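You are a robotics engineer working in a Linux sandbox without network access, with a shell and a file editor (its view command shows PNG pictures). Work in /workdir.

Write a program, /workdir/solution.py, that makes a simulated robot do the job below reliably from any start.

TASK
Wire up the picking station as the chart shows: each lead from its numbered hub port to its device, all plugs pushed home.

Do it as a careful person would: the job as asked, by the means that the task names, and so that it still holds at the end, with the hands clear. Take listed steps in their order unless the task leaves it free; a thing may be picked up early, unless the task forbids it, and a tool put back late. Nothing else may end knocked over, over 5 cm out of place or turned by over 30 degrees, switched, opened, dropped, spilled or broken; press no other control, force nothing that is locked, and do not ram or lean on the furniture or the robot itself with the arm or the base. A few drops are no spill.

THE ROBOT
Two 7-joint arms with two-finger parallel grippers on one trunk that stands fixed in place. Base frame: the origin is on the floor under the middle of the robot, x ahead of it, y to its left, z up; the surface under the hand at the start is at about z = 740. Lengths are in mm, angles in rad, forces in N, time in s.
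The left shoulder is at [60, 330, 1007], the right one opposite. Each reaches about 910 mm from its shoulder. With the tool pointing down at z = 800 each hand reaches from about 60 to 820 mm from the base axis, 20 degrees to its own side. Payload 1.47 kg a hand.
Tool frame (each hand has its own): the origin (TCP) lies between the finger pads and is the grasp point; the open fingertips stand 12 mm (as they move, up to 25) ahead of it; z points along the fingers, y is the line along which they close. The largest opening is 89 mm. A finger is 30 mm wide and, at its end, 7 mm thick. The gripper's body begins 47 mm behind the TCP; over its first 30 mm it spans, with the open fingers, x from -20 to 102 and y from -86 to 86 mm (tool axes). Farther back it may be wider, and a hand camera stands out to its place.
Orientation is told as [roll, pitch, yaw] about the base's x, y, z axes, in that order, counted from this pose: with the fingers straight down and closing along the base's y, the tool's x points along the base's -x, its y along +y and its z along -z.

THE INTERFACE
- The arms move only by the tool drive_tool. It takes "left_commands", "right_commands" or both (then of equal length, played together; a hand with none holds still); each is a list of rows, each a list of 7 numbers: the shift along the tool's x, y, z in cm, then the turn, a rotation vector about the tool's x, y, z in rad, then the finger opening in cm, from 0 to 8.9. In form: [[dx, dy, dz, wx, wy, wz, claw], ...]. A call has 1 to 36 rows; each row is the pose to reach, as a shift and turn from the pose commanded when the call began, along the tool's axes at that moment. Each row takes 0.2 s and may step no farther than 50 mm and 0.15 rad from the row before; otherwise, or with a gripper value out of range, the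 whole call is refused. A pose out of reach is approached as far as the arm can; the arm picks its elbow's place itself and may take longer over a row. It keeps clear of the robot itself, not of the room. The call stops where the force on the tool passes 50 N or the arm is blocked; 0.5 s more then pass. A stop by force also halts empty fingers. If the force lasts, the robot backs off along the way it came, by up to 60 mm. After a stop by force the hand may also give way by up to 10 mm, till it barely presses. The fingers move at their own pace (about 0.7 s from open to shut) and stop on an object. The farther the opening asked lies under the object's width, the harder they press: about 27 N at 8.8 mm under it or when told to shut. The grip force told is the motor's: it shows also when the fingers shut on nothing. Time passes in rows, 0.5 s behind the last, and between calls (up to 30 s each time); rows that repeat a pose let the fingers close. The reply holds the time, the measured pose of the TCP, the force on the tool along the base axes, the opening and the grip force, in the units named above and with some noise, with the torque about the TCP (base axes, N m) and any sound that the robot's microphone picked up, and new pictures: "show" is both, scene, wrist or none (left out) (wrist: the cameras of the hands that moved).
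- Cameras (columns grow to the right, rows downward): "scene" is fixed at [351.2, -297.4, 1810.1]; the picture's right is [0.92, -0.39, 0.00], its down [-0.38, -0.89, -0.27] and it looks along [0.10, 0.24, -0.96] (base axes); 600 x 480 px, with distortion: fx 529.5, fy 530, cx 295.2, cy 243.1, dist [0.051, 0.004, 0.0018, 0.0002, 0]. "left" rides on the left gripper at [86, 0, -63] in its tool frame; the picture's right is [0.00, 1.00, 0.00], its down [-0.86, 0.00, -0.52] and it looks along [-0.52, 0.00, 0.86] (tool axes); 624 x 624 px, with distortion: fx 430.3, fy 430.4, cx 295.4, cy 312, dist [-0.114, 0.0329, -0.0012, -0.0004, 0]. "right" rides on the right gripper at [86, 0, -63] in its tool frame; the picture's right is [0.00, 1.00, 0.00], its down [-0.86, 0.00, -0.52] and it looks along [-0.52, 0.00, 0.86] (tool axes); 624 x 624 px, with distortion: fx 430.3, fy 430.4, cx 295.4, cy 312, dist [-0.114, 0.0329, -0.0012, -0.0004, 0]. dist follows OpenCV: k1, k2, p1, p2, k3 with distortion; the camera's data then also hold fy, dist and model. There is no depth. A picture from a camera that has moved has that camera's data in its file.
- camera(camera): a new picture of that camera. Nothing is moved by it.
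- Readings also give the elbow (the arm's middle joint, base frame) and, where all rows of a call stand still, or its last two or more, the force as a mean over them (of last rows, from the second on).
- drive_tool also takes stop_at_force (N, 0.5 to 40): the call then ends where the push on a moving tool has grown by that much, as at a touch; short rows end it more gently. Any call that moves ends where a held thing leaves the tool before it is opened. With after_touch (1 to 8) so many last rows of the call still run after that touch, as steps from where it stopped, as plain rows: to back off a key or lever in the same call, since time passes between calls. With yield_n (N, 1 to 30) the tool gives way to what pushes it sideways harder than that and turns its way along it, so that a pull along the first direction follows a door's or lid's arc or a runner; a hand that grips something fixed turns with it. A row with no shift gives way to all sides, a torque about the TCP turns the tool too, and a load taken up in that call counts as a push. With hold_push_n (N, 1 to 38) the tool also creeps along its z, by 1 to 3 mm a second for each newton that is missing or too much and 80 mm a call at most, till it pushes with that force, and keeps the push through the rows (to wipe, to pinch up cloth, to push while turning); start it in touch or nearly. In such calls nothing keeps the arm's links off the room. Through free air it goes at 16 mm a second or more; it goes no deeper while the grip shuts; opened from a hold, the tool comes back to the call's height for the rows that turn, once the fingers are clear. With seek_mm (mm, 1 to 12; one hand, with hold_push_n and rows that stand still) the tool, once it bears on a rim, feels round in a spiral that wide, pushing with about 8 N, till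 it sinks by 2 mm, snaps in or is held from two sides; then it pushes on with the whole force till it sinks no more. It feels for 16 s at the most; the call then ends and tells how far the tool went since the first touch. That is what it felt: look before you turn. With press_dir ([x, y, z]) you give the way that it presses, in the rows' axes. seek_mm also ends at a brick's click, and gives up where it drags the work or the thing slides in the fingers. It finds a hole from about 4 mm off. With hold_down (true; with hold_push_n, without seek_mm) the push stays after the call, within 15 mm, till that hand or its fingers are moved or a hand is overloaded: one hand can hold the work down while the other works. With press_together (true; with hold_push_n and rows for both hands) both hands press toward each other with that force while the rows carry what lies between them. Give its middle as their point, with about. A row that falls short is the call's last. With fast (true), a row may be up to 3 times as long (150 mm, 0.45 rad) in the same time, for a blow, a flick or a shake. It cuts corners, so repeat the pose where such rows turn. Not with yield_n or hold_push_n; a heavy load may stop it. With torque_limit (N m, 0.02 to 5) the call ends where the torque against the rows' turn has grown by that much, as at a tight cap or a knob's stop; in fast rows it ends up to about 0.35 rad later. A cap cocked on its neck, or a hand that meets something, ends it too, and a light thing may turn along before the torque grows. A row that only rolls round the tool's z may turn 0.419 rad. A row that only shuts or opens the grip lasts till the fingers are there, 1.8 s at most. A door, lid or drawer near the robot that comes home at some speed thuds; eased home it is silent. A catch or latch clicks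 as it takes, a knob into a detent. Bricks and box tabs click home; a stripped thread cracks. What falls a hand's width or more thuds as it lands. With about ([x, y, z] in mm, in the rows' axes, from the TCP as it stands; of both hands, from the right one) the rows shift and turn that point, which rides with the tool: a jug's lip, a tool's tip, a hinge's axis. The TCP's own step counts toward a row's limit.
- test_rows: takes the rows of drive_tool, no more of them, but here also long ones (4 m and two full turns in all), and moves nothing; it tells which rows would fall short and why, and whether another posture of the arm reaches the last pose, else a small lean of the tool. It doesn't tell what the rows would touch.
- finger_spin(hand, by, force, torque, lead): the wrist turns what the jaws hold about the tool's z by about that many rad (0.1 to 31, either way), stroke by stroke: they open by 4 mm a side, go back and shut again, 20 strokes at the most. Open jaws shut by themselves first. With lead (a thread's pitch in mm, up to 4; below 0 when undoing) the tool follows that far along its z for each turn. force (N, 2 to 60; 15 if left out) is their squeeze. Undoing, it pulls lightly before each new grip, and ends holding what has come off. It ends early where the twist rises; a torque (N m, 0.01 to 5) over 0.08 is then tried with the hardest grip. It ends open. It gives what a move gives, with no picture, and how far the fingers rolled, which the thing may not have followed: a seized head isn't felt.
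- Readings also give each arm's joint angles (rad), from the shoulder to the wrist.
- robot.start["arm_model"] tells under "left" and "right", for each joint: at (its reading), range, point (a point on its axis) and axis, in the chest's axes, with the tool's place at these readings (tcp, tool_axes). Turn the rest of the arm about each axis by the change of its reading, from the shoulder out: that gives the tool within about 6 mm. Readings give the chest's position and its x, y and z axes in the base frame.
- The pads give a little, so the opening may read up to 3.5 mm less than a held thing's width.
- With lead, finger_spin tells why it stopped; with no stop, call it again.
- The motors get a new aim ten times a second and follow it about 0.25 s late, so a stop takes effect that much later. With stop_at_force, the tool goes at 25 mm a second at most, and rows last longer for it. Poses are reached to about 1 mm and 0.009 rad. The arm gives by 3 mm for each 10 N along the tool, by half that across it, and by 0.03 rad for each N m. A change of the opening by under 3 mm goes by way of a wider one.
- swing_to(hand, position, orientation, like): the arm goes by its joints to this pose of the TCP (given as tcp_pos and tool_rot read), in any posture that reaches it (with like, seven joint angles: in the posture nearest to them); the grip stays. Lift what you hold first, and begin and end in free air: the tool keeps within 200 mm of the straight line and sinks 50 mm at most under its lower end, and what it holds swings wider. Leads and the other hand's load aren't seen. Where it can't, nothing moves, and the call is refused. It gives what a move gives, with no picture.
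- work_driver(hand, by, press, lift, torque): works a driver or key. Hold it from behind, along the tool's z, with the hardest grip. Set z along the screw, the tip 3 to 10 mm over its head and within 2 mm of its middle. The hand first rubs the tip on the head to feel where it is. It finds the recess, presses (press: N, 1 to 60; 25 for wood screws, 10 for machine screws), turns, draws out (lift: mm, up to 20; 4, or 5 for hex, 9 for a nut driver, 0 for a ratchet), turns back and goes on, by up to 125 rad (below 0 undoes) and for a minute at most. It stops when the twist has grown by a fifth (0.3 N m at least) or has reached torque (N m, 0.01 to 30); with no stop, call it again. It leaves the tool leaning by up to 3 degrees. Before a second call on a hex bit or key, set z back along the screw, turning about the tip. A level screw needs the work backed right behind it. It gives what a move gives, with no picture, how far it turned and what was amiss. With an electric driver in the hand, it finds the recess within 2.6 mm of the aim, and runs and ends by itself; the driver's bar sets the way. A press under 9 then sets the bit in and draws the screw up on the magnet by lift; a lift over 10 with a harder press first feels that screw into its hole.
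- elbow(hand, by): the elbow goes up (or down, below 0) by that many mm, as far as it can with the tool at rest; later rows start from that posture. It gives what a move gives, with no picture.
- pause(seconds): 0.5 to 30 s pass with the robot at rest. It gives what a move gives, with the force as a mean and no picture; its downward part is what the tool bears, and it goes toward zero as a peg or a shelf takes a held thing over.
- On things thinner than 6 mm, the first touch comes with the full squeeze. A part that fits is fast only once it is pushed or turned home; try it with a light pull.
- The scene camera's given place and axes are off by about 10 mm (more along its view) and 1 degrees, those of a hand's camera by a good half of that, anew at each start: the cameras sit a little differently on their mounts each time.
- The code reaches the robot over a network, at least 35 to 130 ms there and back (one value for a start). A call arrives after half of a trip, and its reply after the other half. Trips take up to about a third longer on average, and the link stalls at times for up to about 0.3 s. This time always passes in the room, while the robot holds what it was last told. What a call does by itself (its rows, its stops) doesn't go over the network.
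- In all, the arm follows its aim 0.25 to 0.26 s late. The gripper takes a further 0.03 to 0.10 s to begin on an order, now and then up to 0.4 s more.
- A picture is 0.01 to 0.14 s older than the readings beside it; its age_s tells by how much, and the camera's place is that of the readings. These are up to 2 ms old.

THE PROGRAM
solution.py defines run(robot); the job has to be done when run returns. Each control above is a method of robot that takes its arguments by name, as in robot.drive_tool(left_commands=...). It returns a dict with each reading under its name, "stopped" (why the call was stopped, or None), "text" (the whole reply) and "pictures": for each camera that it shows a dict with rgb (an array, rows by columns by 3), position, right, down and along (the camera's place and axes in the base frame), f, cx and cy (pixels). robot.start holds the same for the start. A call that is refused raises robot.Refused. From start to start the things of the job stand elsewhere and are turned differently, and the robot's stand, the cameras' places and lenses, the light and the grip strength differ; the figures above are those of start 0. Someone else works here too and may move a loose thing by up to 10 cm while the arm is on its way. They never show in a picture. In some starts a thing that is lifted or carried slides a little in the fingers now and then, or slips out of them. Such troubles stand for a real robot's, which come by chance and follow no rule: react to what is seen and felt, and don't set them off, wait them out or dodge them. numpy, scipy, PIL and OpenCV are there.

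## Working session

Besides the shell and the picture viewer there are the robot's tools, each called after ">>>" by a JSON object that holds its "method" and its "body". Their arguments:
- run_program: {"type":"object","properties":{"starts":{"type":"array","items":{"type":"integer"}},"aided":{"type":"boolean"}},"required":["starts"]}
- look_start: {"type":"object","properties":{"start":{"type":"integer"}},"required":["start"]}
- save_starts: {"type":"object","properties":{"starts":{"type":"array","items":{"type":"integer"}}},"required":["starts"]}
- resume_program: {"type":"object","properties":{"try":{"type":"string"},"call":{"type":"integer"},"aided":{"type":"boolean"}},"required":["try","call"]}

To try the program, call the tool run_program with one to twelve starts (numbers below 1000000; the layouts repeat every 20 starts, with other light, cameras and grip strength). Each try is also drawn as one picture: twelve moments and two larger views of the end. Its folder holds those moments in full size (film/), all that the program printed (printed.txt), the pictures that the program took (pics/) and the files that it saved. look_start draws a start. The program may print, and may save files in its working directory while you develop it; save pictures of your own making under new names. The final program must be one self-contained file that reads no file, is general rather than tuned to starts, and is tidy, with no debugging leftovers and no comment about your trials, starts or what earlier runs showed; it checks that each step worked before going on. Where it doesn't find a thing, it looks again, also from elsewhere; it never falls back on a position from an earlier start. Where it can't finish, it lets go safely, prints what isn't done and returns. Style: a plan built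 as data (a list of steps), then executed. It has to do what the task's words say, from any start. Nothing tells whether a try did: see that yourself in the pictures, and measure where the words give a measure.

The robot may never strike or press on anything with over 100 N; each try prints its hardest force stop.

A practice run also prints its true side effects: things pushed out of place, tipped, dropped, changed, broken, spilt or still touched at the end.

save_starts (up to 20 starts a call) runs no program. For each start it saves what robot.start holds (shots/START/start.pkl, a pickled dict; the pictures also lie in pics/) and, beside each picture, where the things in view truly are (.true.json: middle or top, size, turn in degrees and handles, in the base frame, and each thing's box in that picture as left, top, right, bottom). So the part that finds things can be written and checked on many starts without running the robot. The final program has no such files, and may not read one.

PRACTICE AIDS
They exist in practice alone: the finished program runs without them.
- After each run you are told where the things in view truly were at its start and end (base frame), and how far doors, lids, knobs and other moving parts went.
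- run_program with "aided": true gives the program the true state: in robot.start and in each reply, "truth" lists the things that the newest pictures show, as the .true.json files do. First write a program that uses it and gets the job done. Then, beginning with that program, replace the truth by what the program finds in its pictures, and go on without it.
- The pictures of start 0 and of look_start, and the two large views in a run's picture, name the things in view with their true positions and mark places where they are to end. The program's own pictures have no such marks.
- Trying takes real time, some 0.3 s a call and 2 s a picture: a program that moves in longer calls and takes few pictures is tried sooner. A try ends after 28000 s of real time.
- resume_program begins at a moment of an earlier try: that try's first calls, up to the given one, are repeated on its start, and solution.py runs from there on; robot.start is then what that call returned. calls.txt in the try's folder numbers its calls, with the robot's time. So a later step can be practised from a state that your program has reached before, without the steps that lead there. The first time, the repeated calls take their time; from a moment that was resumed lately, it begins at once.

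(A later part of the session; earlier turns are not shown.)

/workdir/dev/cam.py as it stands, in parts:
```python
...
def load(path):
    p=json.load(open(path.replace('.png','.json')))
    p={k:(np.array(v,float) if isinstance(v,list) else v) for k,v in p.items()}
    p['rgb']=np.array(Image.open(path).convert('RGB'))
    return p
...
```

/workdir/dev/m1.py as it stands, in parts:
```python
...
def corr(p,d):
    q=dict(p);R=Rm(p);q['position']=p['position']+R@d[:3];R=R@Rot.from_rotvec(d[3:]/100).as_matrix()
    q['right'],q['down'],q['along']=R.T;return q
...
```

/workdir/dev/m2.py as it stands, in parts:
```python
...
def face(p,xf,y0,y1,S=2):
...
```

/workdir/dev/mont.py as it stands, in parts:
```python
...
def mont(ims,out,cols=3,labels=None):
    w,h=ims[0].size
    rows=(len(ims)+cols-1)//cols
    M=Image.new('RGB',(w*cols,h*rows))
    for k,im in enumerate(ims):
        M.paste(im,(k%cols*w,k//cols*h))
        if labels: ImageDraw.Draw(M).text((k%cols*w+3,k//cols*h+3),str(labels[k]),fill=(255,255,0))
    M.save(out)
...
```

View /workdir/v/a.png

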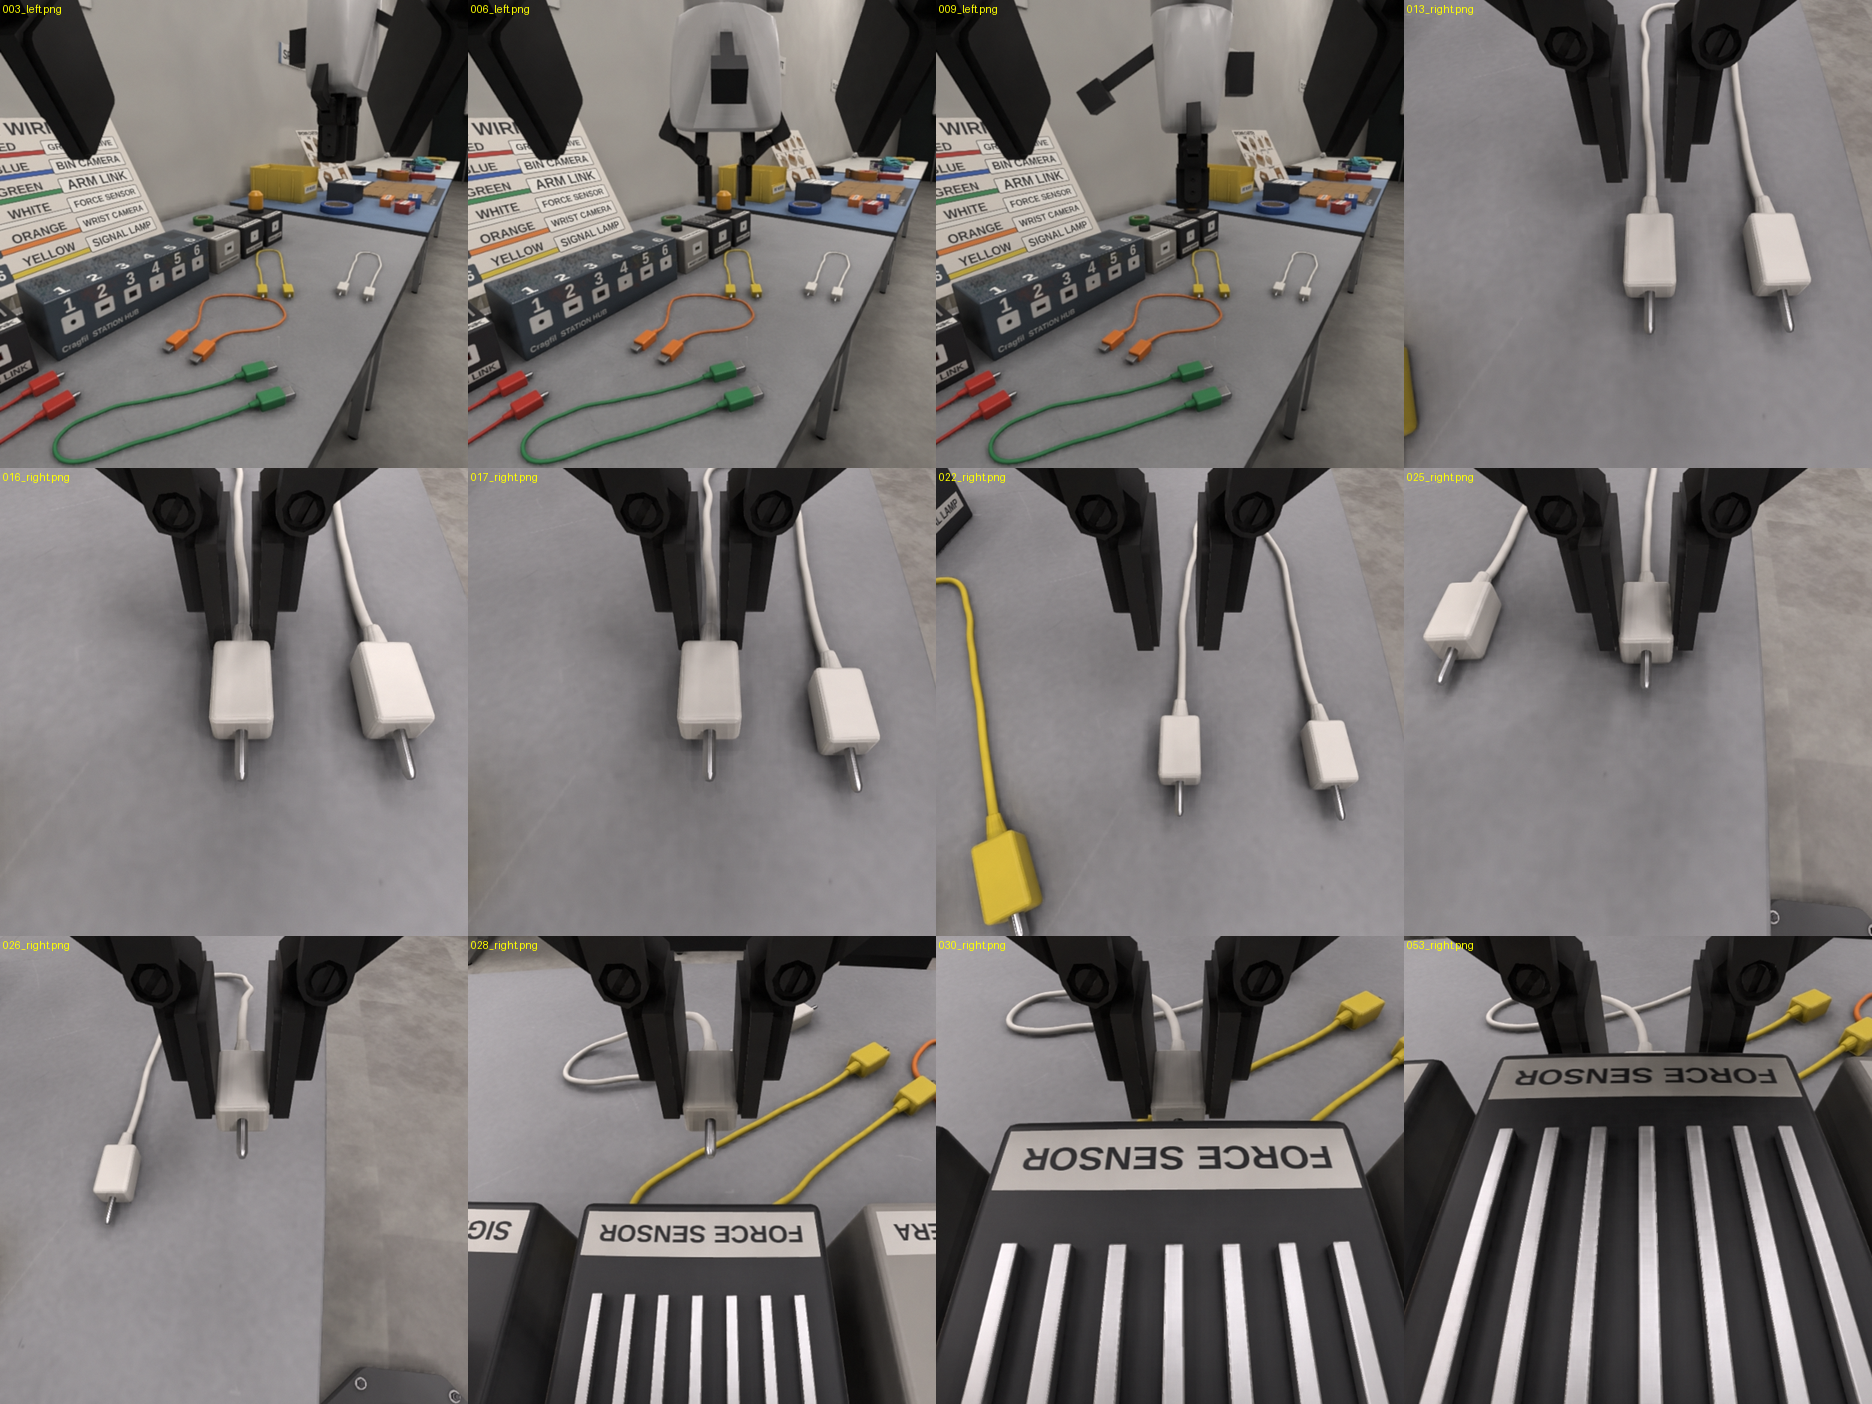

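```bash
cd /workdir/dev; cat > p1_model.py <<'E'
"""Wire the picking station: every lead from its hub port to its device.

The hand cameras find the row of sockets and are calibrated on it. Each plug is
then measured from several sides, gripped from above, carried to its socket and
pushed in until it snaps home. Lengths are in mm, angles in rad, forces in N.

A pose is (x, y, z, roll, pitch, yaw). A plug's x axis points along its tip. A
hand's x axis points away from its camera and its z axis up along the fingers.
"""
import itertools
from dataclasses import dataclass

import cv2
import numpy as np
from scipy import ndimage
from scipy.optimize import least_squares
from scipy.spatial.transform import Rotation

# ---------------------------------------------------------------- the job

CHART = {  # lead: (hub port, device)
    "red": ("HUB 1", "GRIPPER DRIVE"),
    "blue": ("HUB 2", "BIN CAMERA"),
    "green": ("HUB 3", "ARM LINK"),
    "white": ("HUB 4", "FORCE SENSOR"),
    "orange": ("HUB 5", "WRIST CAMERA"),
    "yellow": ("HUB 6", "SIGNAL LAMP"),
}
SOCKETS = {  # to the left of the hub's middle, along the station's face
    "BIN CAMERA": 385, "GRIPPER DRIVE": 295, "ARM LINK": 205,
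    "HUB 1": 115, "HUB 2": 69, "HUB 3": 23, "HUB 4": -23, "HUB 5": -69, "HUB 6": -115,
    "WRIST CAMERA": -205, "FORCE SENSOR": -295, "SIGNAL LAMP": -385,
}
SOCKET_HEIGHT = 45.0
STATION_BOXES = np.array([  # low and high corner: into the face, to the left, up
    [[0, -145, 0], [100, 145, 84]],       # hub
    [[0, -424, 0], [100, 424, 73]],       # devices
    [[12, -424, 0], [100, 424, 83]],      # their fins and lenses
    [[20, -405, 0], [60, -365, 124]],     # beacon
    [[105, -330, 0], [400, 330, 450]],    # chart
], float)
BENCH_DEPTH = 300.0  # of the table in front of the station
TABLE_LEVEL = 740.0  # first guess; it is measured along with the station

BODY = np.array([14.0, 8.5, 6.5])  # half sizes of a plug's body
ROUNDING = 1.3
BOOT_END = -24.0
TIPS = {  # length, width, height of the metal tip
    "red": (9.5, 5.5, 5.5), "blue": (9.0, 12.0, 4.5), "green": (13.0, 11.7, 8.0),
    "white": (14.0, 3.5, 3.5), "orange": (9.0, 12.0, 4.5), "yellow": (9.5, 5.5, 5.5),
}
CABLE_LENGTH = 370.0
HUES = {  # degrees from, to, and the least saturation
    "red": (-20, 14, 0.36), "orange": (14, 38, 0.36), "yellow": (38, 75, 0.36),
    "green": (100, 175, 0.24), "blue": (205, 245, 0.33),
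}
BARE, HIDDEN = 0, 1  # pixel labels; the leads' follow
LABEL = {colour: 2 + i for i, colour in enumerate(CHART)}

# ---------------------------------------------------------------- the robot

TOOL_AXES = np.diag([-1.0, 1.0, -1.0])  # the tool's axes in the hand's
SHOULDER = np.array([60.0, 330.0])      # the left one
REACH = 705.0
FINGER_TIP = 25.0                       # below the TCP, at the openings used for plugs
CAMERA_BACK = 86.0


class Trouble(Exception):
    """A step did not work."""


def turn(angles):
    return Rotation.from_euler("xyz", angles).as_matrix()


def wrap(angle):
    return (angle + np.pi) % (2 * np.pi) - np.pi


def place(pose, points):
    """Points given in the frame of pose, in the frame that pose is given in."""
    return pose[:3] + np.asarray(points, float) @ turn(pose[3:]).T


def unplace(pose, points):
    return (np.asarray(points, float) - pose[:3]) @ turn(pose[3:])


def compose(outer, inner):
    angles = Rotation.from_matrix(turn(outer[3:]) @ turn(inner[3:])).as_euler("xyz")
    return np.r_[place(outer, inner[:3]), angles]


def invert(pose):
    return np.r_[unplace(pose, np.zeros(3)), Rotation.from_matrix(turn(pose[3:]).T).as_euler("xyz")]


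def lifted(pose, by):
    return pose + np.array([0, 0, by, 0, 0, 0])


def at_height(pose, z):
    return lifted(pose, z - pose[2])


def lattice(*axes):
    return np.stack(np.meshgrid(*axes, indexing="ij"), -1).reshape(-1, len(axes)).astype(float)


def crosses_box(start, step, low, high, first=0.0, last=1.0):
    """Whether start + t * step is inside the box for some t from first to last."""
    step = np.where(np.abs(step) < 1e-9, 1e-9, step)
    a, b = (low - start) / step, (high - start) / step
    return np.maximum(np.minimum(a, b).max(-1), first) <= np.minimum(np.maximum(a, b).min(-1), last)


class Station:
    """The hub and the devices. Its origin is on the table, under the middle of the hub's face."""

    def __init__(self, x, y, z, heading):
        self.pose = np.array([x, y, z, 0, 0, heading])
        self.table = z
        self.heading = heading
        self.inward = np.array([np.cos(heading), np.sin(heading), 0])

    def local(self, points):
        return unplace(self.pose, points)

    def pose_at(self, ahead, left, up, roll=0.0, pitch=0.0, yaw=0.0):
        return np.r_[place(self.pose, [ahead, left, up]), roll, pitch, yaw + self.heading]

    def holes(self):
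        return place(self.pose, [[0, left, SOCKET_HEIGHT] for left in SOCKETS.values()])

    def seat(self, socket):
        """The pose of a plug that is home in this socket."""
        return self.pose_at(-BODY[0], SOCKETS[socket], SOCKET_HEIGHT)

    def clearance(self, points):
        """The least distance of any of the points from the station."""
        local = self.local(points)[:, None]
        outside = np.maximum(STATION_BOXES[:, 0] - local, local - STATION_BOXES[:, 1])
        return np.linalg.norm(np.maximum(outside, 0), axis=-1).min()


E
cat > p2_see.py <<'E'
# ---------------------------------------------------------------- pictures

class View:
    """A hand camera's picture, with the error of the camera's mount taken out."""

    def __init__(self, picture, mount=np.zeros(6)):
        self.picture = picture
        self.rgb = picture["rgb"]
        axes = np.stack([picture["right"], picture["down"], picture["along"]], 1)
        self.eye = picture["position"] + axes @ mount[:3]
        self.axes = axes @ Rotation.from_rotvec(mount[3:]).as_matrix()
        self.focal = np.array([picture["f"], picture.get("fy", picture["f"])])
        self.centre = np.array([picture["cx"], picture["cy"]])
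        self.lens = np.asarray(picture.get("dist", np.zeros(5)), float)
        self.labels = None
        self.distances = {}

    def distort(self, x, y):
        k1, k2, p1, p2, k3 = self.lens
        r2 = x * x + y * y
        radial = 1 + r2 * (k1 + r2 * (k2 + r2 * k3))
        return np.stack([x * radial + 2 * p1 * x * y + p2 * (r2 + 2 * x * x),
                         y * radial + 2 * p2 * x * y + p1 * (r2 + 2 * y * y)], -1)

    def project(self, points):
        """Pixel (column, row) and mm per pixel of each point."""
        local = (points - self.eye) @ self.axes
        depth = np.maximum(local[..., 2], 1.0)
        pixels = self.distort(local[..., 0] / depth, local[..., 1] / depth) * self.focal + self.centre
        return pixels, depth / self.focal[0]

    def rays(self, pixels):
        seen = (np.asarray(pixels, float) - self.centre) / self.focal
        flat = seen.copy()
        for _ in range(8):
            flat += seen - self.distort(flat[..., 0], flat[..., 1])
        return np.concatenate([flat, np.ones_like(flat[..., :1])], -1) @ self.axes.T

    def on_level(self, pixels, z):
        rays = self.rays(pixels)
        return self.eye + rays * (z - self.eye[2]) / np.minimum(rays[..., 2:], -1e-3)

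    def label_at(self, pixels):
        rows, columns = self.labels.shape
        column, row = np.rint(pixels[..., 0]), np.rint(pixels[..., 1])
        inside = (column >= 0) & (column < columns) & (row >= 0) & (row < rows)
        found = self.labels[np.clip(row, 0, rows - 1).astype(int), np.clip(column, 0, columns - 1).astype(int)]
        return np.where(inside, found, HIDDEN)

    def hull(self, points):
        """A mask of the pixels that the points' convex hull covers."""
        mask = np.zeros(self.rgb.shape[:2], np.uint8)
        pixels = np.clip(self.project(points)[0], -2000, 2000)
        cv2.fillConvexPoly(mask, cv2.convexHull(np.rint(pixels).astype(np.int32)), 1)
        return mask > 0

    def classify(self, station):
        """Label each pixel as bare table, a lead's colour, or hidden by something else."""
        rows, columns = self.rgb.shape[:2]
        rgb = cv2.GaussianBlur(self.rgb.astype(np.float32), (0, 0), 0.7)
        grid = np.stack(np.meshgrid(np.arange(1.5, columns, 4), np.arange(1.5, rows, 4)), -1)
        ground = station.local(self.on_level(grid, station.table + BODY[2]))
        eye = station.local(self.eye)
        bench = (ground[..., 0] < 0) & (np.abs(ground[..., :2]).max(-1) < 750)
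        for low, high in STATION_BOXES:
            bench &= ~crosses_box(eye, ground - eye, low, high)
        small = cv2.resize(rgb, bench.shape[::-1], interpolation=cv2.INTER_AREA)
        sample = small[bench & (ground[..., 0] > -BENCH_DEPTH)]
        if len(sample) < 200:
            sample = small.reshape(-1, 3)
        grey = np.median(sample[sample.mean(1) > 0.55 * np.percentile(sample.mean(1), 80)], 0)

        rgb /= grey
        hue, saturation, value = cv2.split(cv2.cvtColor(rgb, cv2.COLOR_RGB2HSV))
        bench = cv2.resize(bench.astype(np.uint8), (columns, rows), interpolation=cv2.INTER_NEAREST) > 0
        neutral = bench & (saturation < 0.22) & (value > 0.4)
        self.warmth = rgb[..., 0] / np.maximum(rgb[..., 2], 0.05)
        self.brightness = rgb.mean(-1)
        relative = self.brightness / table_brightness(self.brightness, neutral)
        self.labels = np.where(bench & (value > 0.4) & (saturation < 0.3), BARE, HIDDEN).astype(np.uint8)
        self.labels[neutral & (relative > 1.2)] = LABEL["white"]
        for colour, (first, last, least) in HUES.items():
            own = ((hue - first) % 360 < last - first) & (saturation > least) & (value > 0.33)
            if colour == "blue":  # the hub is a duller blue
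                own &= bench | (saturation > 0.5)
            self.labels[own] = LABEL[colour]
        return self

    def hide(self, points, colour):
        self.labels[self.hull(points) & (self.labels == LABEL[colour])] = HIDDEN
        self.distances.pop(colour, None)

    def probe(self, points, colour):
        """How far outside this colour's patches each point appears (mm), and the label there."""
        if colour not in self.distances:
            own = (self.labels == LABEL[colour]).astype(np.uint8)
            outside = cv2.distanceTransform(1 - own, cv2.DIST_L2, 5)
            inside = cv2.distanceTransform(own, cv2.DIST_L2, 5)
            signed = np.where(own > 0, 0.5 - inside, np.minimum(outside, 200) - 0.5)
            self.distances[colour] = cv2.GaussianBlur(signed.astype(np.float32), (0, 0), 0.8)
        pixels, scale = self.project(points)
        distance = ndimage.map_coordinates(
            self.distances[colour], [pixels[..., 1], pixels[..., 0]], order=1, mode="nearest")
        return distance * scale, self.label_at(pixels)


def table_brightness(brightness, neutral):
    """The bare table's brightness around each pixel, with the white lead left out."""
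    size = (brightness.shape[1] // 4, brightness.shape[0] // 4)
    small = cv2.resize(brightness, size, interpolation=cv2.INTER_AREA)
    usable = cv2.resize(neutral.astype(np.float32), size, interpolation=cv2.INTER_AREA) > 0.99
    level = np.ones_like(small)
    for sigma in (20, 10, 7):
        weight = (usable & (small < 1.17 * level)).astype(np.float32)
        level = (cv2.GaussianBlur(small * weight, (0, 0), sigma) + 0.01 * level) / (
            cv2.GaussianBlur(weight, (0, 0), sigma) + 0.01)
    return cv2.resize(level, brightness.shape[::-1], interpolation=cv2.INTER_LINEAR)


# ---------------------------------------------------------------- finding the station

def dark_holes(rgb):
    """The middle pixels of the dark spots that a light plate surrounds."""
    grey = cv2.GaussianBlur(rgb.astype(np.float32).mean(2), (0, 0), 0.6)
    rows, columns = grey.shape
    found = []
    for threshold in (22, 30, 40, 52, 66, 82, 100, 120, 145):
        count, blobs, stats, centres = cv2.connectedComponentsWithStats((grey < threshold).astype(np.uint8))
        for i in range(1, count):
            x, y, w, h, area = stats[i]
            compact = area >= max(3, 0.5 * w * h) and max(w, h) <= min(70, 3.8 * min(w, h))
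            if not compact or min(x, y, columns - x - w, rows - y - h) < 8:
                continue
            if any(np.hypot(*(centres[i] - other)) < max(w, h) / 2 + 1 for other in found):
                continue
            window = np.s_[y - 8:y + h + 8, x - 8:x + w + 8]
            patch, blob = grey[window], blobs[window] == i
            away = cv2.distanceTransform((~blob).astype(np.uint8), cv2.DIST_L2, 3)
            rim = min(6.0, max(2.5, 0.25 * min(w, h) + 1.5))
            ring = patch[(away > rim) & (away <= rim + 1.5)]
            dark, light = np.percentile(patch[blob], 20), np.median(ring)
            if np.percentile(ring, 5) < 0.8 * light or light < max(1.8 * dark, dark + 25):
                continue
            weight = np.clip(2 * (light - patch) / (light - dark) - 0.5, 0, 1) * (away <= rim)
            found.append(np.array(ndimage.center_of_mass(weight))[::-1] + [x - 8, y - 8])
    return np.reshape(found, (-1, 2))


def recognise_station(view):
    """Match the row of sockets in a picture from afar: (sockets matched, station)."""
    points = view.on_level(dark_holes(view.rgb), TABLE_LEVEL + SOCKET_HEIGHT)[:, :2]
    points = points[np.linalg.norm(points - view.eye[:2], axis=1) < 900]
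    lefts = np.array(list(SOCKETS.values()), float)
    best, station = 0.0, None
    for a, b in itertools.permutations(points, 2):
        length = np.linalg.norm(a - b)
        if length < 130 or a[1] - b[1] < 0.8 * length:
            continue
        for i, j in zip(*np.nonzero(np.abs((lefts[:, None] - lefts) / length - 1) < 0.06)):
            leftward = (a - b) / (lefts[i] - lefts[j])
            middle = a - lefts[i] * leftward
            gaps = np.linalg.norm((middle + lefts[:, None] * leftward)[:, None] - points, axis=-1).min(1)
            score = np.maximum(1 - (gaps / 7) ** 2, 0).sum()
            if score > best:
                best = score
                station = Station(*middle, TABLE_LEVEL, np.arctan2(-leftward[0], leftward[1]))
    return best, station


def match_holes(view, pixels, station, within):
    """Pairs of a socket's index and the pixel of its hole."""
    rays = view.rays(pixels)
    ahead = (station.pose[:3] - view.eye) @ station.inward / np.maximum(rays @ station.inward, 1e-3)
    points = view.eye + rays * ahead[:, None]
    pairs = []
    for index, hole in enumerate(station.holes()):
        gaps = np.linalg.norm(points - hole, axis=1)
        if len(gaps) and gaps.min() < within:
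            pairs.append((index, pixels[gaps.argmin()]))
    return pairs


def adjust(station, mounts, sightings):
    """Fit the station's pose and both cameras' mounts to the holes seen.

    A sighting is (side, picture, pairs). Returns the station, the mounts and the usual error in pixels.
    """
    sides = list(mounts)
    slack = np.tile([6, 6, 6, 0.012, 0.012, 0.012], len(sides))

    def unpack(x):
        return Station(*x[:4]), dict(zip(sides, x[4:].reshape(-1, 6)))

    def errors(x):
        fitted, fitted_mounts = unpack(x)
        holes = fitted.holes()
        return np.concatenate([
            (View(picture, fitted_mounts[side]).project(holes[[i for i, _ in pairs]])[0]
             - [pixel for _, pixel in pairs]).ravel() for side, picture, pairs in sightings])

    def residuals(x):
        return np.r_[errors(x), 0.5 * x[4:] / slack, 0.1 * (x[2] - TABLE_LEVEL)]

    x = np.r_[station.pose[:3], station.heading, np.concatenate([mounts[side] for side in sides])]
    for loss in ("soft_l1", "cauchy"):
        x = least_squares(residuals, x, loss=loss, x_scale=np.r_[6, 6, 6, 0.012, slack]).x
    return (*unpack(x), np.median(np.abs(errors(x))))


# ---------------------------------------------------------------- finding plugs

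def body_edges():
    """Points along the body's twelve edges, with the normals of the two faces at each."""
    points, first, second = [], [], []
    unit = np.eye(3)
    for along, count in enumerate((7, 5, 3)):
        b, c = [axis for axis in range(3) if axis != along]
        for sign_b, sign_c, t in itertools.product((-1, 1), (-1, 1), np.linspace(-0.85, 0.85, count)):
            points.append((t * unit[along] + sign_b * unit[b] + sign_c * unit[c]) * (BODY - ROUNDING))
            first.append(sign_b * unit[b])
            second.append(sign_c * unit[c])
    return np.array(points), np.array(first), np.array(second)


EDGE_POINTS, EDGE_FIRST, EDGE_SECOND = body_edges()
BOOT_AXIS = lattice([-16.0, -18.0, -20.0, -22.0, -23.5, -27.0], [0], [0])
BOOT_RADII = np.array([3.3, 3.05, 2.8, 2.55, 2.35, 2.0])
CORE_POINTS = np.r_[lattice([-11, -4, 4, 11], [-4.5, 0, 4.5], [2.5]), BOOT_AXIS]
BODY_CORNERS = lattice((-1, 1), (-1, 1), (-1, 1)) * BODY


def outline(poses, view, colour):
    """For plugs at these poses: points on the outline in the plug's frame, and which of them show."""
    eyes = np.einsum("ni,nij->nj", view.eye - poses[:, :3], turn(poses[:, 3:]))[:, None]
    sight = eyes - EDGE_POINTS
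    a, b = (sight * EDGE_FIRST).sum(-1), (sight * EDGE_SECOND).sum(-1)
    outward = (np.abs(b)[..., None] * EDGE_FIRST + np.abs(a)[..., None] * EDGE_SECOND) / np.hypot(a, b)[..., None]
    body = EDGE_POINTS + ROUNDING * outward
    length, width, height = TIPS[colour]
    tip = np.array([BODY[0] + length + 0.5, width / 2 + 0.7, height / 2 + 0.7])
    body_shows = ((a * b < 0)
                  & ~crosses_box(body, sight, np.array([-50, -4.2, -4.2]), np.array([-BODY[0], 4.2, 4.2]), -1, 1)
                  & ~crosses_box(body, sight, np.array([BODY[0], -tip[1], -tip[2]]), tip))
    across = np.cross([1, 0, 0], eyes)
    across /= np.linalg.norm(across, axis=-1, keepdims=True)
    boot = np.concatenate([BOOT_AXIS + sign * BOOT_RADII[:, None] * across for sign in (-1, 1)], 1)
    boot_shows = ~crosses_box(boot, eyes - boot, -BODY - 0.7, BODY + 0.7, -1, 1)
    return np.concatenate([body, boot], 1), np.concatenate([body_shows, boot_shows], 1)


def place_all(poses, points):
    return poses[:, None, :3] + points @ turn(poses[:, 3:]).transpose(0, 2, 1)


def misfit(poses, views, colour, limit=2.0):
    """From 0, where a plug at the pose explains the pictures, to 1."""
    poses = np.atleast_2d(poses)
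    total = np.zeros(len(poses))
    for view in views:
        points, shows = outline(poses, view, colour)
        distance, label = view.probe(place_all(poses, points), colour)
        covered = (label != BARE) & (label != LABEL[colour])
        edge = np.minimum(np.abs(distance) / limit, np.where(covered, 0.55, np.where(distance < 0, 0.8, 1)))
        label = view.probe(place_all(poses, CORE_POINTS), colour)[1]
        core = np.where(label == LABEL[colour], 0, np.where(label == BARE, 1, 0.55))
        total += 0.7 * (edge * shows).sum(1) / np.maximum(shows.sum(1), 1) + 0.3 * core.mean(1)
    return total / len(views)


def refine(pose, views, colour, spread, frame=np.zeros(6)):
    """Pull the plug's outline onto the colour's edges. pose is in frame; spread is each number's leeway."""
    spread = np.asarray(spread, float)
    steps = np.r_[np.zeros((1, 6)), np.diag([0.2, 0.2, 0.2, 0.02, 0.015, 0.015])]
    start = np.array(pose, float)
    change = np.zeros(6)  # in units of spread
    for scale in (3.0, 3.0, 2.0, 2.0, 1.5, 1.2, 1.0, 0.8, 0.8, 0.8):
        tried = start + change * spread + steps
        rotations = turn(frame[3:]) @ turn(tried[:, 3:])
        tried = np.c_[place(frame, tried[:, :3]), Rotation.from_matrix(rotations).as_euler("xyz")]
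        normal, gradient = np.eye(6), change.copy()
        for view in views:
            points, shows = outline(tried[:1], view, colour)
            distance, label = view.probe(place_all(tried, points[shows]), colour)
            usable = (label[0] == BARE) | (label[0] == LABEL[colour]) | (distance[0] < 0.5 * scale)
            weight = usable / (1 + (distance[0] / scale) ** 2) ** 2 / 0.6 ** 2
            slope = (distance[1:] - distance[0]) * (spread / np.diag(steps[1:]))[:, None]
            normal += (slope * weight) @ slope.T
            gradient += (slope * weight) @ distance[0]
        change -= np.linalg.solve(normal, gradient)
    return start + change * spread


FLAT = (20, 20, 0, 0, 0, 1.0)  # leeway of a plug that lies flat on the table
LOOSE = (20, 20, 6, 0.25, 0.15, 1.0)


@dataclass
class Plug:
    colour: str
    pose: np.ndarray
    misfit: float

    def gap(self, point):
        return np.linalg.norm(self.pose[:2] - point[:2])


def find_plugs(view, colour, station, near=None, within=np.inf):
    """Up to two plugs of this colour that lie on the table, the best match first."""
    level = station.table + BODY[2]
    own = view.labels == LABEL[colour]
    solid = own | ((view.labels > HIDDEN) & (view.labels != LABEL["white"]))
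    thickness = cv2.distanceTransform(solid.astype(np.uint8), cv2.DIST_L2, 5)
    rows, columns = np.nonzero(own & (thickness > 2.5))
    centres = view.on_level(np.c_[columns, rows], level)
    local = station.local(centres)
    thickness = thickness[rows, columns] * view.project(centres)[1]
    keep = ((thickness > 4.6) & (thickness < 22) & (local[:, 0] < -6) & (local[:, 0] > -BENCH_DEPTH - 60)
            & (np.abs(local[:, 1]) < 650))
    if near is not None:
        keep &= np.linalg.norm(centres[:, :2] - near[:2], axis=1) < within
    spots = np.unique(np.rint(centres[keep, :2] / 3), axis=0) * 3
    if not len(spots):
        return []
    spots = spots[::len(spots) // 400 + 1]
    headings = np.arange(24) * np.pi / 12
    poses = np.zeros((len(spots) * len(headings), 6))
    poses[:, :2], poses[:, 2], poses[:, 5] = np.repeat(spots, len(headings), 0), level, np.tile(headings, len(spots))
    rough = misfit(poses, [view], colour, limit=4.0)

    fits = []
    while len(fits) < 8 and rough.min() < 0.6:
        start = poses[rough.argmin()]
        pose = refine(start, [view], colour, FLAT)
        fits.append(Plug(colour, pose, misfit(pose, [view], colour)[0]))
        alike = (np.linalg.norm(poses[:, :2] - start[:2], axis=1) < 9) & (np.abs(wrap(poses[:, 5] - start[5])) < 1)
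        rough[alike] = 1
    plugs = []
    for plug in sorted(fits, key=lambda fit: fit.misfit):
        if plug.misfit < 0.5 and all(plug.gap(other.pose) > 13.5 for other in plugs):
            plugs.append(plug)
    return plugs[:2]


def measure_plug(plug, views, station):
    """Fit a plug to several pictures: flat on the table, unless a tilted pose is clearly better."""
    flat = np.r_[plug.pose[:2], station.table + BODY[2], 0, 0, plug.pose[5]]
    flat = refine(flat, views, plug.colour, FLAT)
    best = Plug(plug.colour, flat, misfit(flat, views, plug.colour)[0])
    bar = best.misfit - 0.04
    if best.misfit < 0.13:
        return best
    for up, roll in ((0, 0), (2, -0.6), (2, 0.6), (2, np.pi / 2), (9, 0), (20, 0)):
        pose = refine(flat + [0, 0, up, roll, 0, 0], views, plug.colour, LOOSE)
        sunk = station.table - (place(pose, BODY_CORNERS)[:, 2].min() + 0.5)
        pose = lifted(pose, max(sunk, 0))
        pose[3] = wrap(2 * pose[3]) / 2
        score = misfit(pose, views, plug.colour)[0]
        if score < bar:
            best, bar = Plug(plug.colour, pose, score), score
    return best


E
cat p1_model.py p2_see.py > s.py
cat > t1.py <<'E'
import pickle,json,time,sys
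from s import *
from PIL import Image
np.set_printoptions(precision=2,suppress=True,linewidth=200)
PAL=np.array([[128,128,128],[0,0,0],[255,0,0],[0,0,255],[0,200,0],[255,255,255],[255,128,0],[255,255,0]],np.uint8)
def draw(view,plugs,labels=False):
    im=PAL[view.labels] if labels else view.rgb.copy()
    im=np.ascontiguousarray(im)
    for p in plugs:
        pts,sh=outline(p.pose[None],view,p.colour)
        for u in view.project(place(p.pose,pts[sh]))[0]:
            if np.abs(u).max()<2000: cv2.circle(im,tuple(int(round(a)) for a in u),1,(255,0,255),-1)
    return im[::-1,::-1]
if __name__=='__main__':
  ims=[]
  for i in range(20):
    S=pickle.load(open(f'../shots/{i}/start.pkl','rb'))
    r=[recognise_station(View(S['pictures'][s])) for s in ('left','right')]
    print(i,[(round(a,1),b.pose[[0,1,5]] if b else None) for a,b in r])
    st=max(r,key=lambda a:a[0])[1]
    if st is None: continue
    for side in ('left','right'):
        t=time.time()
        v=View(S['pictures'][side]).classify(st)
        P=[p for c in CHART for p in find_plugs(v,c,st)]
        print('   ',side,round(time.time()-t,1),' '.join(f'{p.colour[:2]}{st.local(p.pose[:3])[:2].round().astype(int).tolist()}h{np.degrees(wrap(p.pose[5])):.0f}m{p.misfit:.2f}' for p in P))
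        if i in (3,4,19): ims+=[Image.fromarray(draw(v,P,True))]
  import mont;mont.mont(ims,'../v/a.png',3)
E
python3 t1.py
```

```text
0 [(np.float64(8.9), array([641.61, -52.23,   0.01])), (np.float64(9.9), array([646.78, -49.04,   0.01]))]
    left 1.1 re[-79, 176]h-92m0.17 re[-36, 172]h-94m0.19 bl[-232, 252]h-63m0.12 bl[-193, 271]h-62m0.15 gr[-252, 40]h-123m0.14 gr[-215, 14]h-121m0.15 wh[-307, -24]h89m0.36 wh[-307, 128]h90m0.38 or[-98, 24]h98m0.14 or[-142, 18]h98m0.15 ye[-117, -157]h125m0.29
    right 1.3 re[-75, 181]h-96m0.14 re[-31, 177]h-95m0.15 gr[-249, 44]h-124m0.14 gr[-212, 19]h-123m0.14 wh[-271, -245]h98m0.24 wh[-305, -51]h-89m0.32 or[-94, 29]h97m0.18 or[-138, 24]h98m0.19 ye[-150, -178]h126m0.16 ye[-113, -152]h124m0.17
1 [(np.float64(8.0), array([650.56, -57.66,   0.01])), (np.float64(7.0), array([644.96, -41.38,   0.01]))]
    left 0.4 re[-87, 190]h-61m0.13 re[-48, 210]h-60m0.13 bl[-234, 245]h-76m0.11 bl[-191, 254]h-75m0.12 or[-93, 51]h77m0.17 or[-137, 60]h78m0.18
    right 1.0 re[-93, 205]h-58m0.42 re[-56, 218]h-142m0.49 gr[-223, -87]h-114m0.13 gr[-183, -106]h-113m0.15 wh[-278, -188]h103m0.14 wh[-234, -178]h101m0.23 or[-98, 66]h78m0.14 or[-141, 74]h80m0.17 ye[-123, -153]h95m0.18 ye[-79, -150]h93m0.19
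2 [(np.float64(8.0), array([592.81, -51.65,   0.  ])), (np.float64(8.9), array([597.61, -55.51,   0.01]))]
    left 1.4 re[-32, 267]h-76m0.21 re[-75, 260]h-78m0.21 bl[-221, 147]h-104m0.13 bl[-263, 159]h-104m0.14 gr[-251, -91]h-68m0.13 gr[-210, -75]h-67m0.14 wh[-302, 82]h93m0.30 wh[-300, 232]h-96m0.35 or[-81, 108]h77m0.20 or[-39, 98]h76m0.22
    right 1.3 gr[-249, -95]h-67m0.12 gr[-208, -79]h-65m0.15 wh[-251, -256]h99m0.18 wh[-206, -250]h95m0.25 or[-78, 104]h77m0.14 or[-35, 94]h77m0.17 ye[-58, -278]h105m0.14 ye[-101, -288]h105m0.15
3 [(np.float64(6.0), array([586.93,  52.74,  -0.  ])), (np.float64(9.0), array([611.75,  58.35,  -0.  ]))]
    left 0.7 re[-120, 223]h-73m0.20 re[-78, 240]h-69m0.22 bl[-253, 191]h-118m0.10 bl[-213, 171]h-113m0.16 gr[-285, 9]h-93m0.15 gr[-242, 7]h-91m0.19 wh[-327, 467]h90m0.40 wh[-327, 165]h-93m0.48 or[-84, 86]h65m0.19 or[-44, 68]h65m0.22
    right 0.7 gr[-271, 12]h-94m0.10 gr[-226, 11]h-93m0.11 wh[-255, -131]h101m0.16 wh[-211, -120]h100m0.21 or[-63, 95]h67m0.19 or[-21, 77]h67m0.21 ye[-120, -238]h73m0.26 ye[-140, -242]h70m0.32
4 [(np.float64(8.0), array([550.02,   2.7 ,  -0.  ])), (np.float64(7.0), array([544.09,   2.82,  -0.  ]))]
    left 0.7 re[-43, 244]h-70m0.15 re[-84, 232]h-72m0.15 bl[-232, 215]h-75m0.10 bl[-190, 226]h-74m0.13 gr[-215, -34]h-102m0.29 gr[-256, -18]h-106m0.36 or[-162, -6]h120m0.12 or[-124, 14]h118m0.15
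    right 0.6 gr[-224, -34]h-106m0.14 wh[-190, -237]h103m0.20 wh[-235, -246]h107m0.26 or[-171, -6]h118m0.11 or[-133, 16]h117m0.12 ye[-105, -193]h127m0.12 ye[-140, -221]h128m0.16
5 [(np.float64(7.0), array([539.43, -49.83,  -0.  ])), (np.float64(9.0), array([535.5 , -47.97,  -0.01]))]
    left 0.8 re[-90, 235]h-78m0.23 re[-109, 228]h-73m0.25 bl[-183, 161]h-97m0.15 bl[-226, 166]h-101m0.16 gr[-197, -58]h-95m0.15 gr[-229, -60]h-89m0.16 or[-82, 106]h62m0.19 or[-43, 86]h62m0.21
    right 1.0 re[-96, 231]h35m0.45 re[-115, 228]h170m0.49 bl[-187, 166]h-98m0.11 bl[-231, 172]h-105m0.34 gr[-204, -53]h-96m0.14 gr[-236, -55]h-89m0.15 wh[-255, -208]h105m0.11 wh[-212, -196]h105m0.20 or[-47, 89]h62m0.21 or[-86, 111]h64m0.21 ye[-75, -265]h96m0.15 ye[-30, -260]h95m0.20
6 [(np.float64(2.0), array([ 502.96, -307.71,   -0.23])), (np.float64(2.0), array([ 496.02, -592.95,   -0.  ]))]
    left 0.6 re[-227, 380]h-90m0.11 re[-263, 371]h-90m0.27 wh[-102, 521]h-89m0.29 wh[-66, 384]h-101m0.33 or[-179, 177]h64m0.16 or[-221, 187]h65m0.36 ye[-74, 20]h89m0.29
    right 0.4 wh[-183, -51]h102m0.22 ye[-111, 18]h92m0.12 ye[-69, 30]h90m0.14
7 [(np.float64(4.0), array([ 496.73, -106.42,   -0.01])), (np.float64(4.0), array([ 500.11, -105.03,   -0.01]))]
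    left 0.6 re[-88, 226]h-109m0.12 re[-46, 212]h-107m0.14 bl[-211, 184]h-107m0.11 bl[-248, 218]h-113m0.46 gr[-216, -74]h-78m0.20 or[-167, 89]h80m0.13 or[-123, 81]h79m0.15
    right 0.7 gr[-212, -74]h-75m0.11 gr[-254, -85]h-75m0.35 wh[-226, -162]h94m0.15 wh[-182, -160]h92m0.16 or[-119, 83]h80m0.15 or[-162, 90]h80m0.17 ye[-85, -200]h104m0.13 ye[-43, -189]h105m0.17
8 [(np.float64(8.0), array([536.48, -91.88,   0.  ])), (np.float64(8.9), array([554.53, -92.45,  -0.  ]))]
    left 0.7 re[-51, 238]h-89m0.17 re[-94, 239]h-91m0.17 bl[-281, 159]h-114m0.10 bl[-241, 142]h-112m0.13 gr[-192, -71]h-58m0.18 or[-157, 142]h90m0.16 or[-114, 142]h89m0.16
    right 0.7 gr[-214, -97]h-57m0.14 gr[-177, -74]h-56m0.15 wh[-242, -200]h103m0.16 wh[-199, -190]h102m0.19 or[-98, 146]h-90m0.16 or[-142, 144]h91m0.26 ye[-104, -161]h87m0.16 ye[-60, -163]h85m0.17
9 [(np.float64(6.0), array([591.52, -52.33,  -0.  ])), (np.float64(9.0), array([589.82, -51.77,   0.01]))]
    left 0.7 re[-85, 242]h-115m0.11 re[-46, 223]h-113m0.12 bl[-222, 205]h-87m0.12 bl[-178, 207]h-86m0.13 gr[-235, -31]h-95m0.26 gr[-278, -22]h-95m0.33 or[-109, -15]h101m0.13 or[-153, -23]h100m0.15
    right 0.9 gr[-270, -21]h-100m0.11 gr[-228, -30]h-99m0.14 wh[-230, -174]h78m0.25 wh[-187, -182]h75m0.28 or[-148, -21]h102m0.14 or[-106, -13]h101m0.16 ye[-120, -257]h91m0.15 ye[-78, -257]h89m0.18
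10 [(np.float64(9.0), array([585.86,  -2.93,   0.01])), (np.float64(8.0), array([589.3 ,  -8.94,   0.  ]))]
    left 0.6 re[-53, 125]h-66m0.14 re[-13, 141]h-64m0.15 bl[-250, 171]h-107m0.12 bl[-209, 158]h-106m0.13 gr[-243, -62]h-94m0.12 gr[-200, -65]h-93m0.15 or[-94, 18]h97m0.14 or[-51, 22]h96m0.16
    right 0.8 re[-9, 135]h-64m0.16 re[-50, 120]h-67m0.18 gr[-240, -64]h-94m0.13 gr[-197, -68]h-93m0.14 wh[-230, -251]h88m0.22 wh[-185, -252]h84m0.27 or[-90, 14]h95m0.15 or[-47, 18]h95m0.16 ye[-116, -212]h124m0.12 ye[-80, -187]h122m0.16
11 [(np.float64(9.0), array([602.22, -46.99,   0.01])), (np.float64(9.0), array([598.18, -40.87,  -0.  ]))]
    left 1.3 re[-99, 194]h-82m0.18 re[-55, 198]h-81m0.20 bl[-211, 195]h-70m0.13 bl[-251, 181]h-71m0.17 gr[-258, -6]h-79m0.11 gr[-215, 2]h-78m0.13 wh[-293, -57]h91m0.27 wh[-292, 240]h-71m0.37 or[-92, 89]h103m0.16 or[-50, 98]h102m0.20
    right 0.9 gr[-268, -1]h-79m0.10 gr[-225, 8]h-78m0.14 wh[-261, -133]h60m0.10 wh[-222, -156]h59m0.14 or[-99, 98]h104m0.16 or[-56, 109]h104m0.19 ye[-78, -251]h63m0.19 ye[-39, -272]h61m0.20
12 [(np.float64(7.0), array([543.23, -97.11,  -0.  ])), (np.float64(9.0), array([543.8 , -98.14,   0.  ]))]
    left 0.4 re[-116, 246]h-62m0.16 re[-66, 277]h-55m0.16 or[-120, 100]h72m0.13 or[-81, 84]h66m0.14
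    right 0.6 gr[-221, -108]h-101m0.10 gr[-166, -122]h-103m0.11 wh[-249, -198]h72m0.11 wh[-206, -211]h70m0.17 or[-83, 86]h68m0.16 or[-123, 103]h73m0.16 ye[-78, -212]h59m0.16 ye[-41, -235]h57m0.18
13 [(np.float64(5.0), array([537.33, -44.23,   0.01])), (np.float64(9.0), array([539.84, -51.31,   0.  ]))]
    left 0.8 re[-71, 195]h-89m0.15 re[-28, 194]h-88m0.18 bl[-241, 212]h-99m0.11 bl[-198, 205]h-98m0.13 gr[-226, -33]h-96m0.13 gr[-269, -28]h-97m0.14 or[-77, 31]h77m0.18 or[-35, 21]h77m0.20 ye[-49, -134]h107m0.13 ye[-91, -147]h108m0.15
    right 0.7 gr[-225, -38]h-96m0.09 gr[-269, -33]h-98m0.22 wh[-230, -208]h65m0.13 wh[-190, -227]h64m0.18 or[-75, 27]h77m0.13 or[-33, 16]h77m0.14 ye[-90, -152]h110m0.15 ye[-48, -140]h106m0.16
14 [(np.float64(5.0), array([536.51,  -0.64,   0.  ])), (np.float64(7.0), array([540.21,   1.72,  -0.  ]))]
    left 0.6 re[-137, 167]h-96m0.11 re[-93, 162]h-96m0.13 bl[-212, 238]h-103m0.12 gr[-223, -80]h-97m0.22 or[-183, -11]h97m0.13 or[-140, -7]h95m0.13
    right 0.6 gr[-227, -79]h-97m0.09 wh[-247, -218]h92m0.17 or[-185, -8]h98m0.16 or[-141, -3]h97m0.16 ye[-75, -251]h104m0.15 ye[-118, -262]h105m0.17
15 [(np.float64(7.0), array([637.63, -94.92,  -0.  ])), (np.float64(8.0), array([634.48, -92.15,   0.02]))]
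    left 1.2 re[-98, 186]h-69m0.17 re[-58, 199]h-68m0.17 bl[-262, 220]h-98m0.14 bl[-219, 214]h-96m0.18 gr[-218, 6]h-111m0.17 gr[-257, 23]h-112m0.20 wh[-290, -42]h89m0.29 wh[-286, 254]h-90m0.32 or[-98, 52]h53m0.16 or[-64, 26]h52m0.19
    right 0.6 gr[-232, 6]h-113m0.10 gr[-273, 25]h-113m0.34 wh[-226, -134]h104m0.15 wh[-181, -123]h101m0.23 or[-107, 56]h52m0.17 or[-71, 29]h51m0.22 ye[-117, -242]h69m0.21 ye[-81, -254]h68m0.22
16 [(np.float64(7.9), array([592.78, -38.71,  -0.01])), (np.float64(8.0), array([588.83, -59.22,  -0.  ]))]
    left 0.6 re[-124, 262]h-59m0.19 re[-88, 283]h-58m0.20 bl[-197, 149]h-97m0.16 gr[-156, -3]h-95m0.22 gr[-114, -7]h-94m0.22 or[-103, 87]h92m0.19 or[-61, 92]h92m0.21
    right 1.0 bl[-208, 138]h-96m0.28 gr[-165, -25]h-96m0.22 gr[-121, -29]h-92m0.22 wh[-250, -141]h78m0.24 wh[-207, -149]h76m0.32 or[-111, 71]h91m0.17 or[-68, 74]h90m0.19 ye[-76, -229]h103m0.17 ye[-117, -241]h105m0.18
17 [(np.float64(6.9), array([591.99, -47.52,  -0.01])), (np.float64(9.0), array([591.8 , -56.53,   0.01]))]
    left 0.6 re[-192, 187]h-102m0.14 re[-149, 177]h-101m0.14 bl[-230, 258]h-96m0.12 bl[-187, 254]h-94m0.16 gr[-211, -9]h-80m0.12 gr[-254, -16]h-85m0.30 or[-109, 191]h81m0.16 or[-66, 185]h81m0.17
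    right 0.6 re[-153, 174]h95m0.35 gr[-255, -28]h-80m0.11 gr[-211, -21]h-79m0.14 wh[-258, -254]h78m0.18 wh[-215, -263]h78m0.29 or[-69, 175]h84m0.16 or[-113, 181]h89m0.30 ye[-75, -209]h103m0.15 ye[-32, -200]h101m0.17
18 [(np.float64(7.0), array([588.87, -92.7 ,   0.  ])), (np.float64(5.0), array([592.99, -98.73,  -0.  ]))]
    left 0.5 re[-91, 278]h-117m0.13 re[-53, 258]h-116m0.16 bl[-210, 238]h-90m0.11 bl[-253, 238]h-92m0.14 gr[-177, -34]h-72m0.45 or[-88, 163]h77m0.17 or[-130, 171]h79m0.17
    right 0.4 gr[-211, -68]h-69m0.17 gr[-170, -52]h-67m0.18 wh[-208, -314]h110m0.14 wh[-167, -299]h108m0.21 ye[-100, -222]h55m0.12 ye[-64, -247]h53m0.13
19 [(np.float64(6.0), array([ 529.35, -153.34,   -0.  ])), (np.float64(7.0), array([ 541.8 , -147.98,    0.  ]))]
    left 0.7 re[-146, 176]h-54m0.12 re[-112, 201]h-53m0.15 bl[-232, 268]h-79m0.14 bl[-190, 276]h-77m0.23 gr[-242, -86]h-92m0.13 gr[-199, -87]h-91m0.14 or[-143, 97]h75m0.13 or[-102, 86]h73m0.15 ye[-39, -126]h115m0.13 ye[-78, -144]h113m0.14
    right 0.5 gr[-196, -86]h-90m0.11 gr[-241, -86]h-91m0.12 wh[-231, -202]h93m0.13 wh[-186, -199]h92m0.21 ye[-69, -144]h117m0.21 ye[-28, -124]h117m0.22
```

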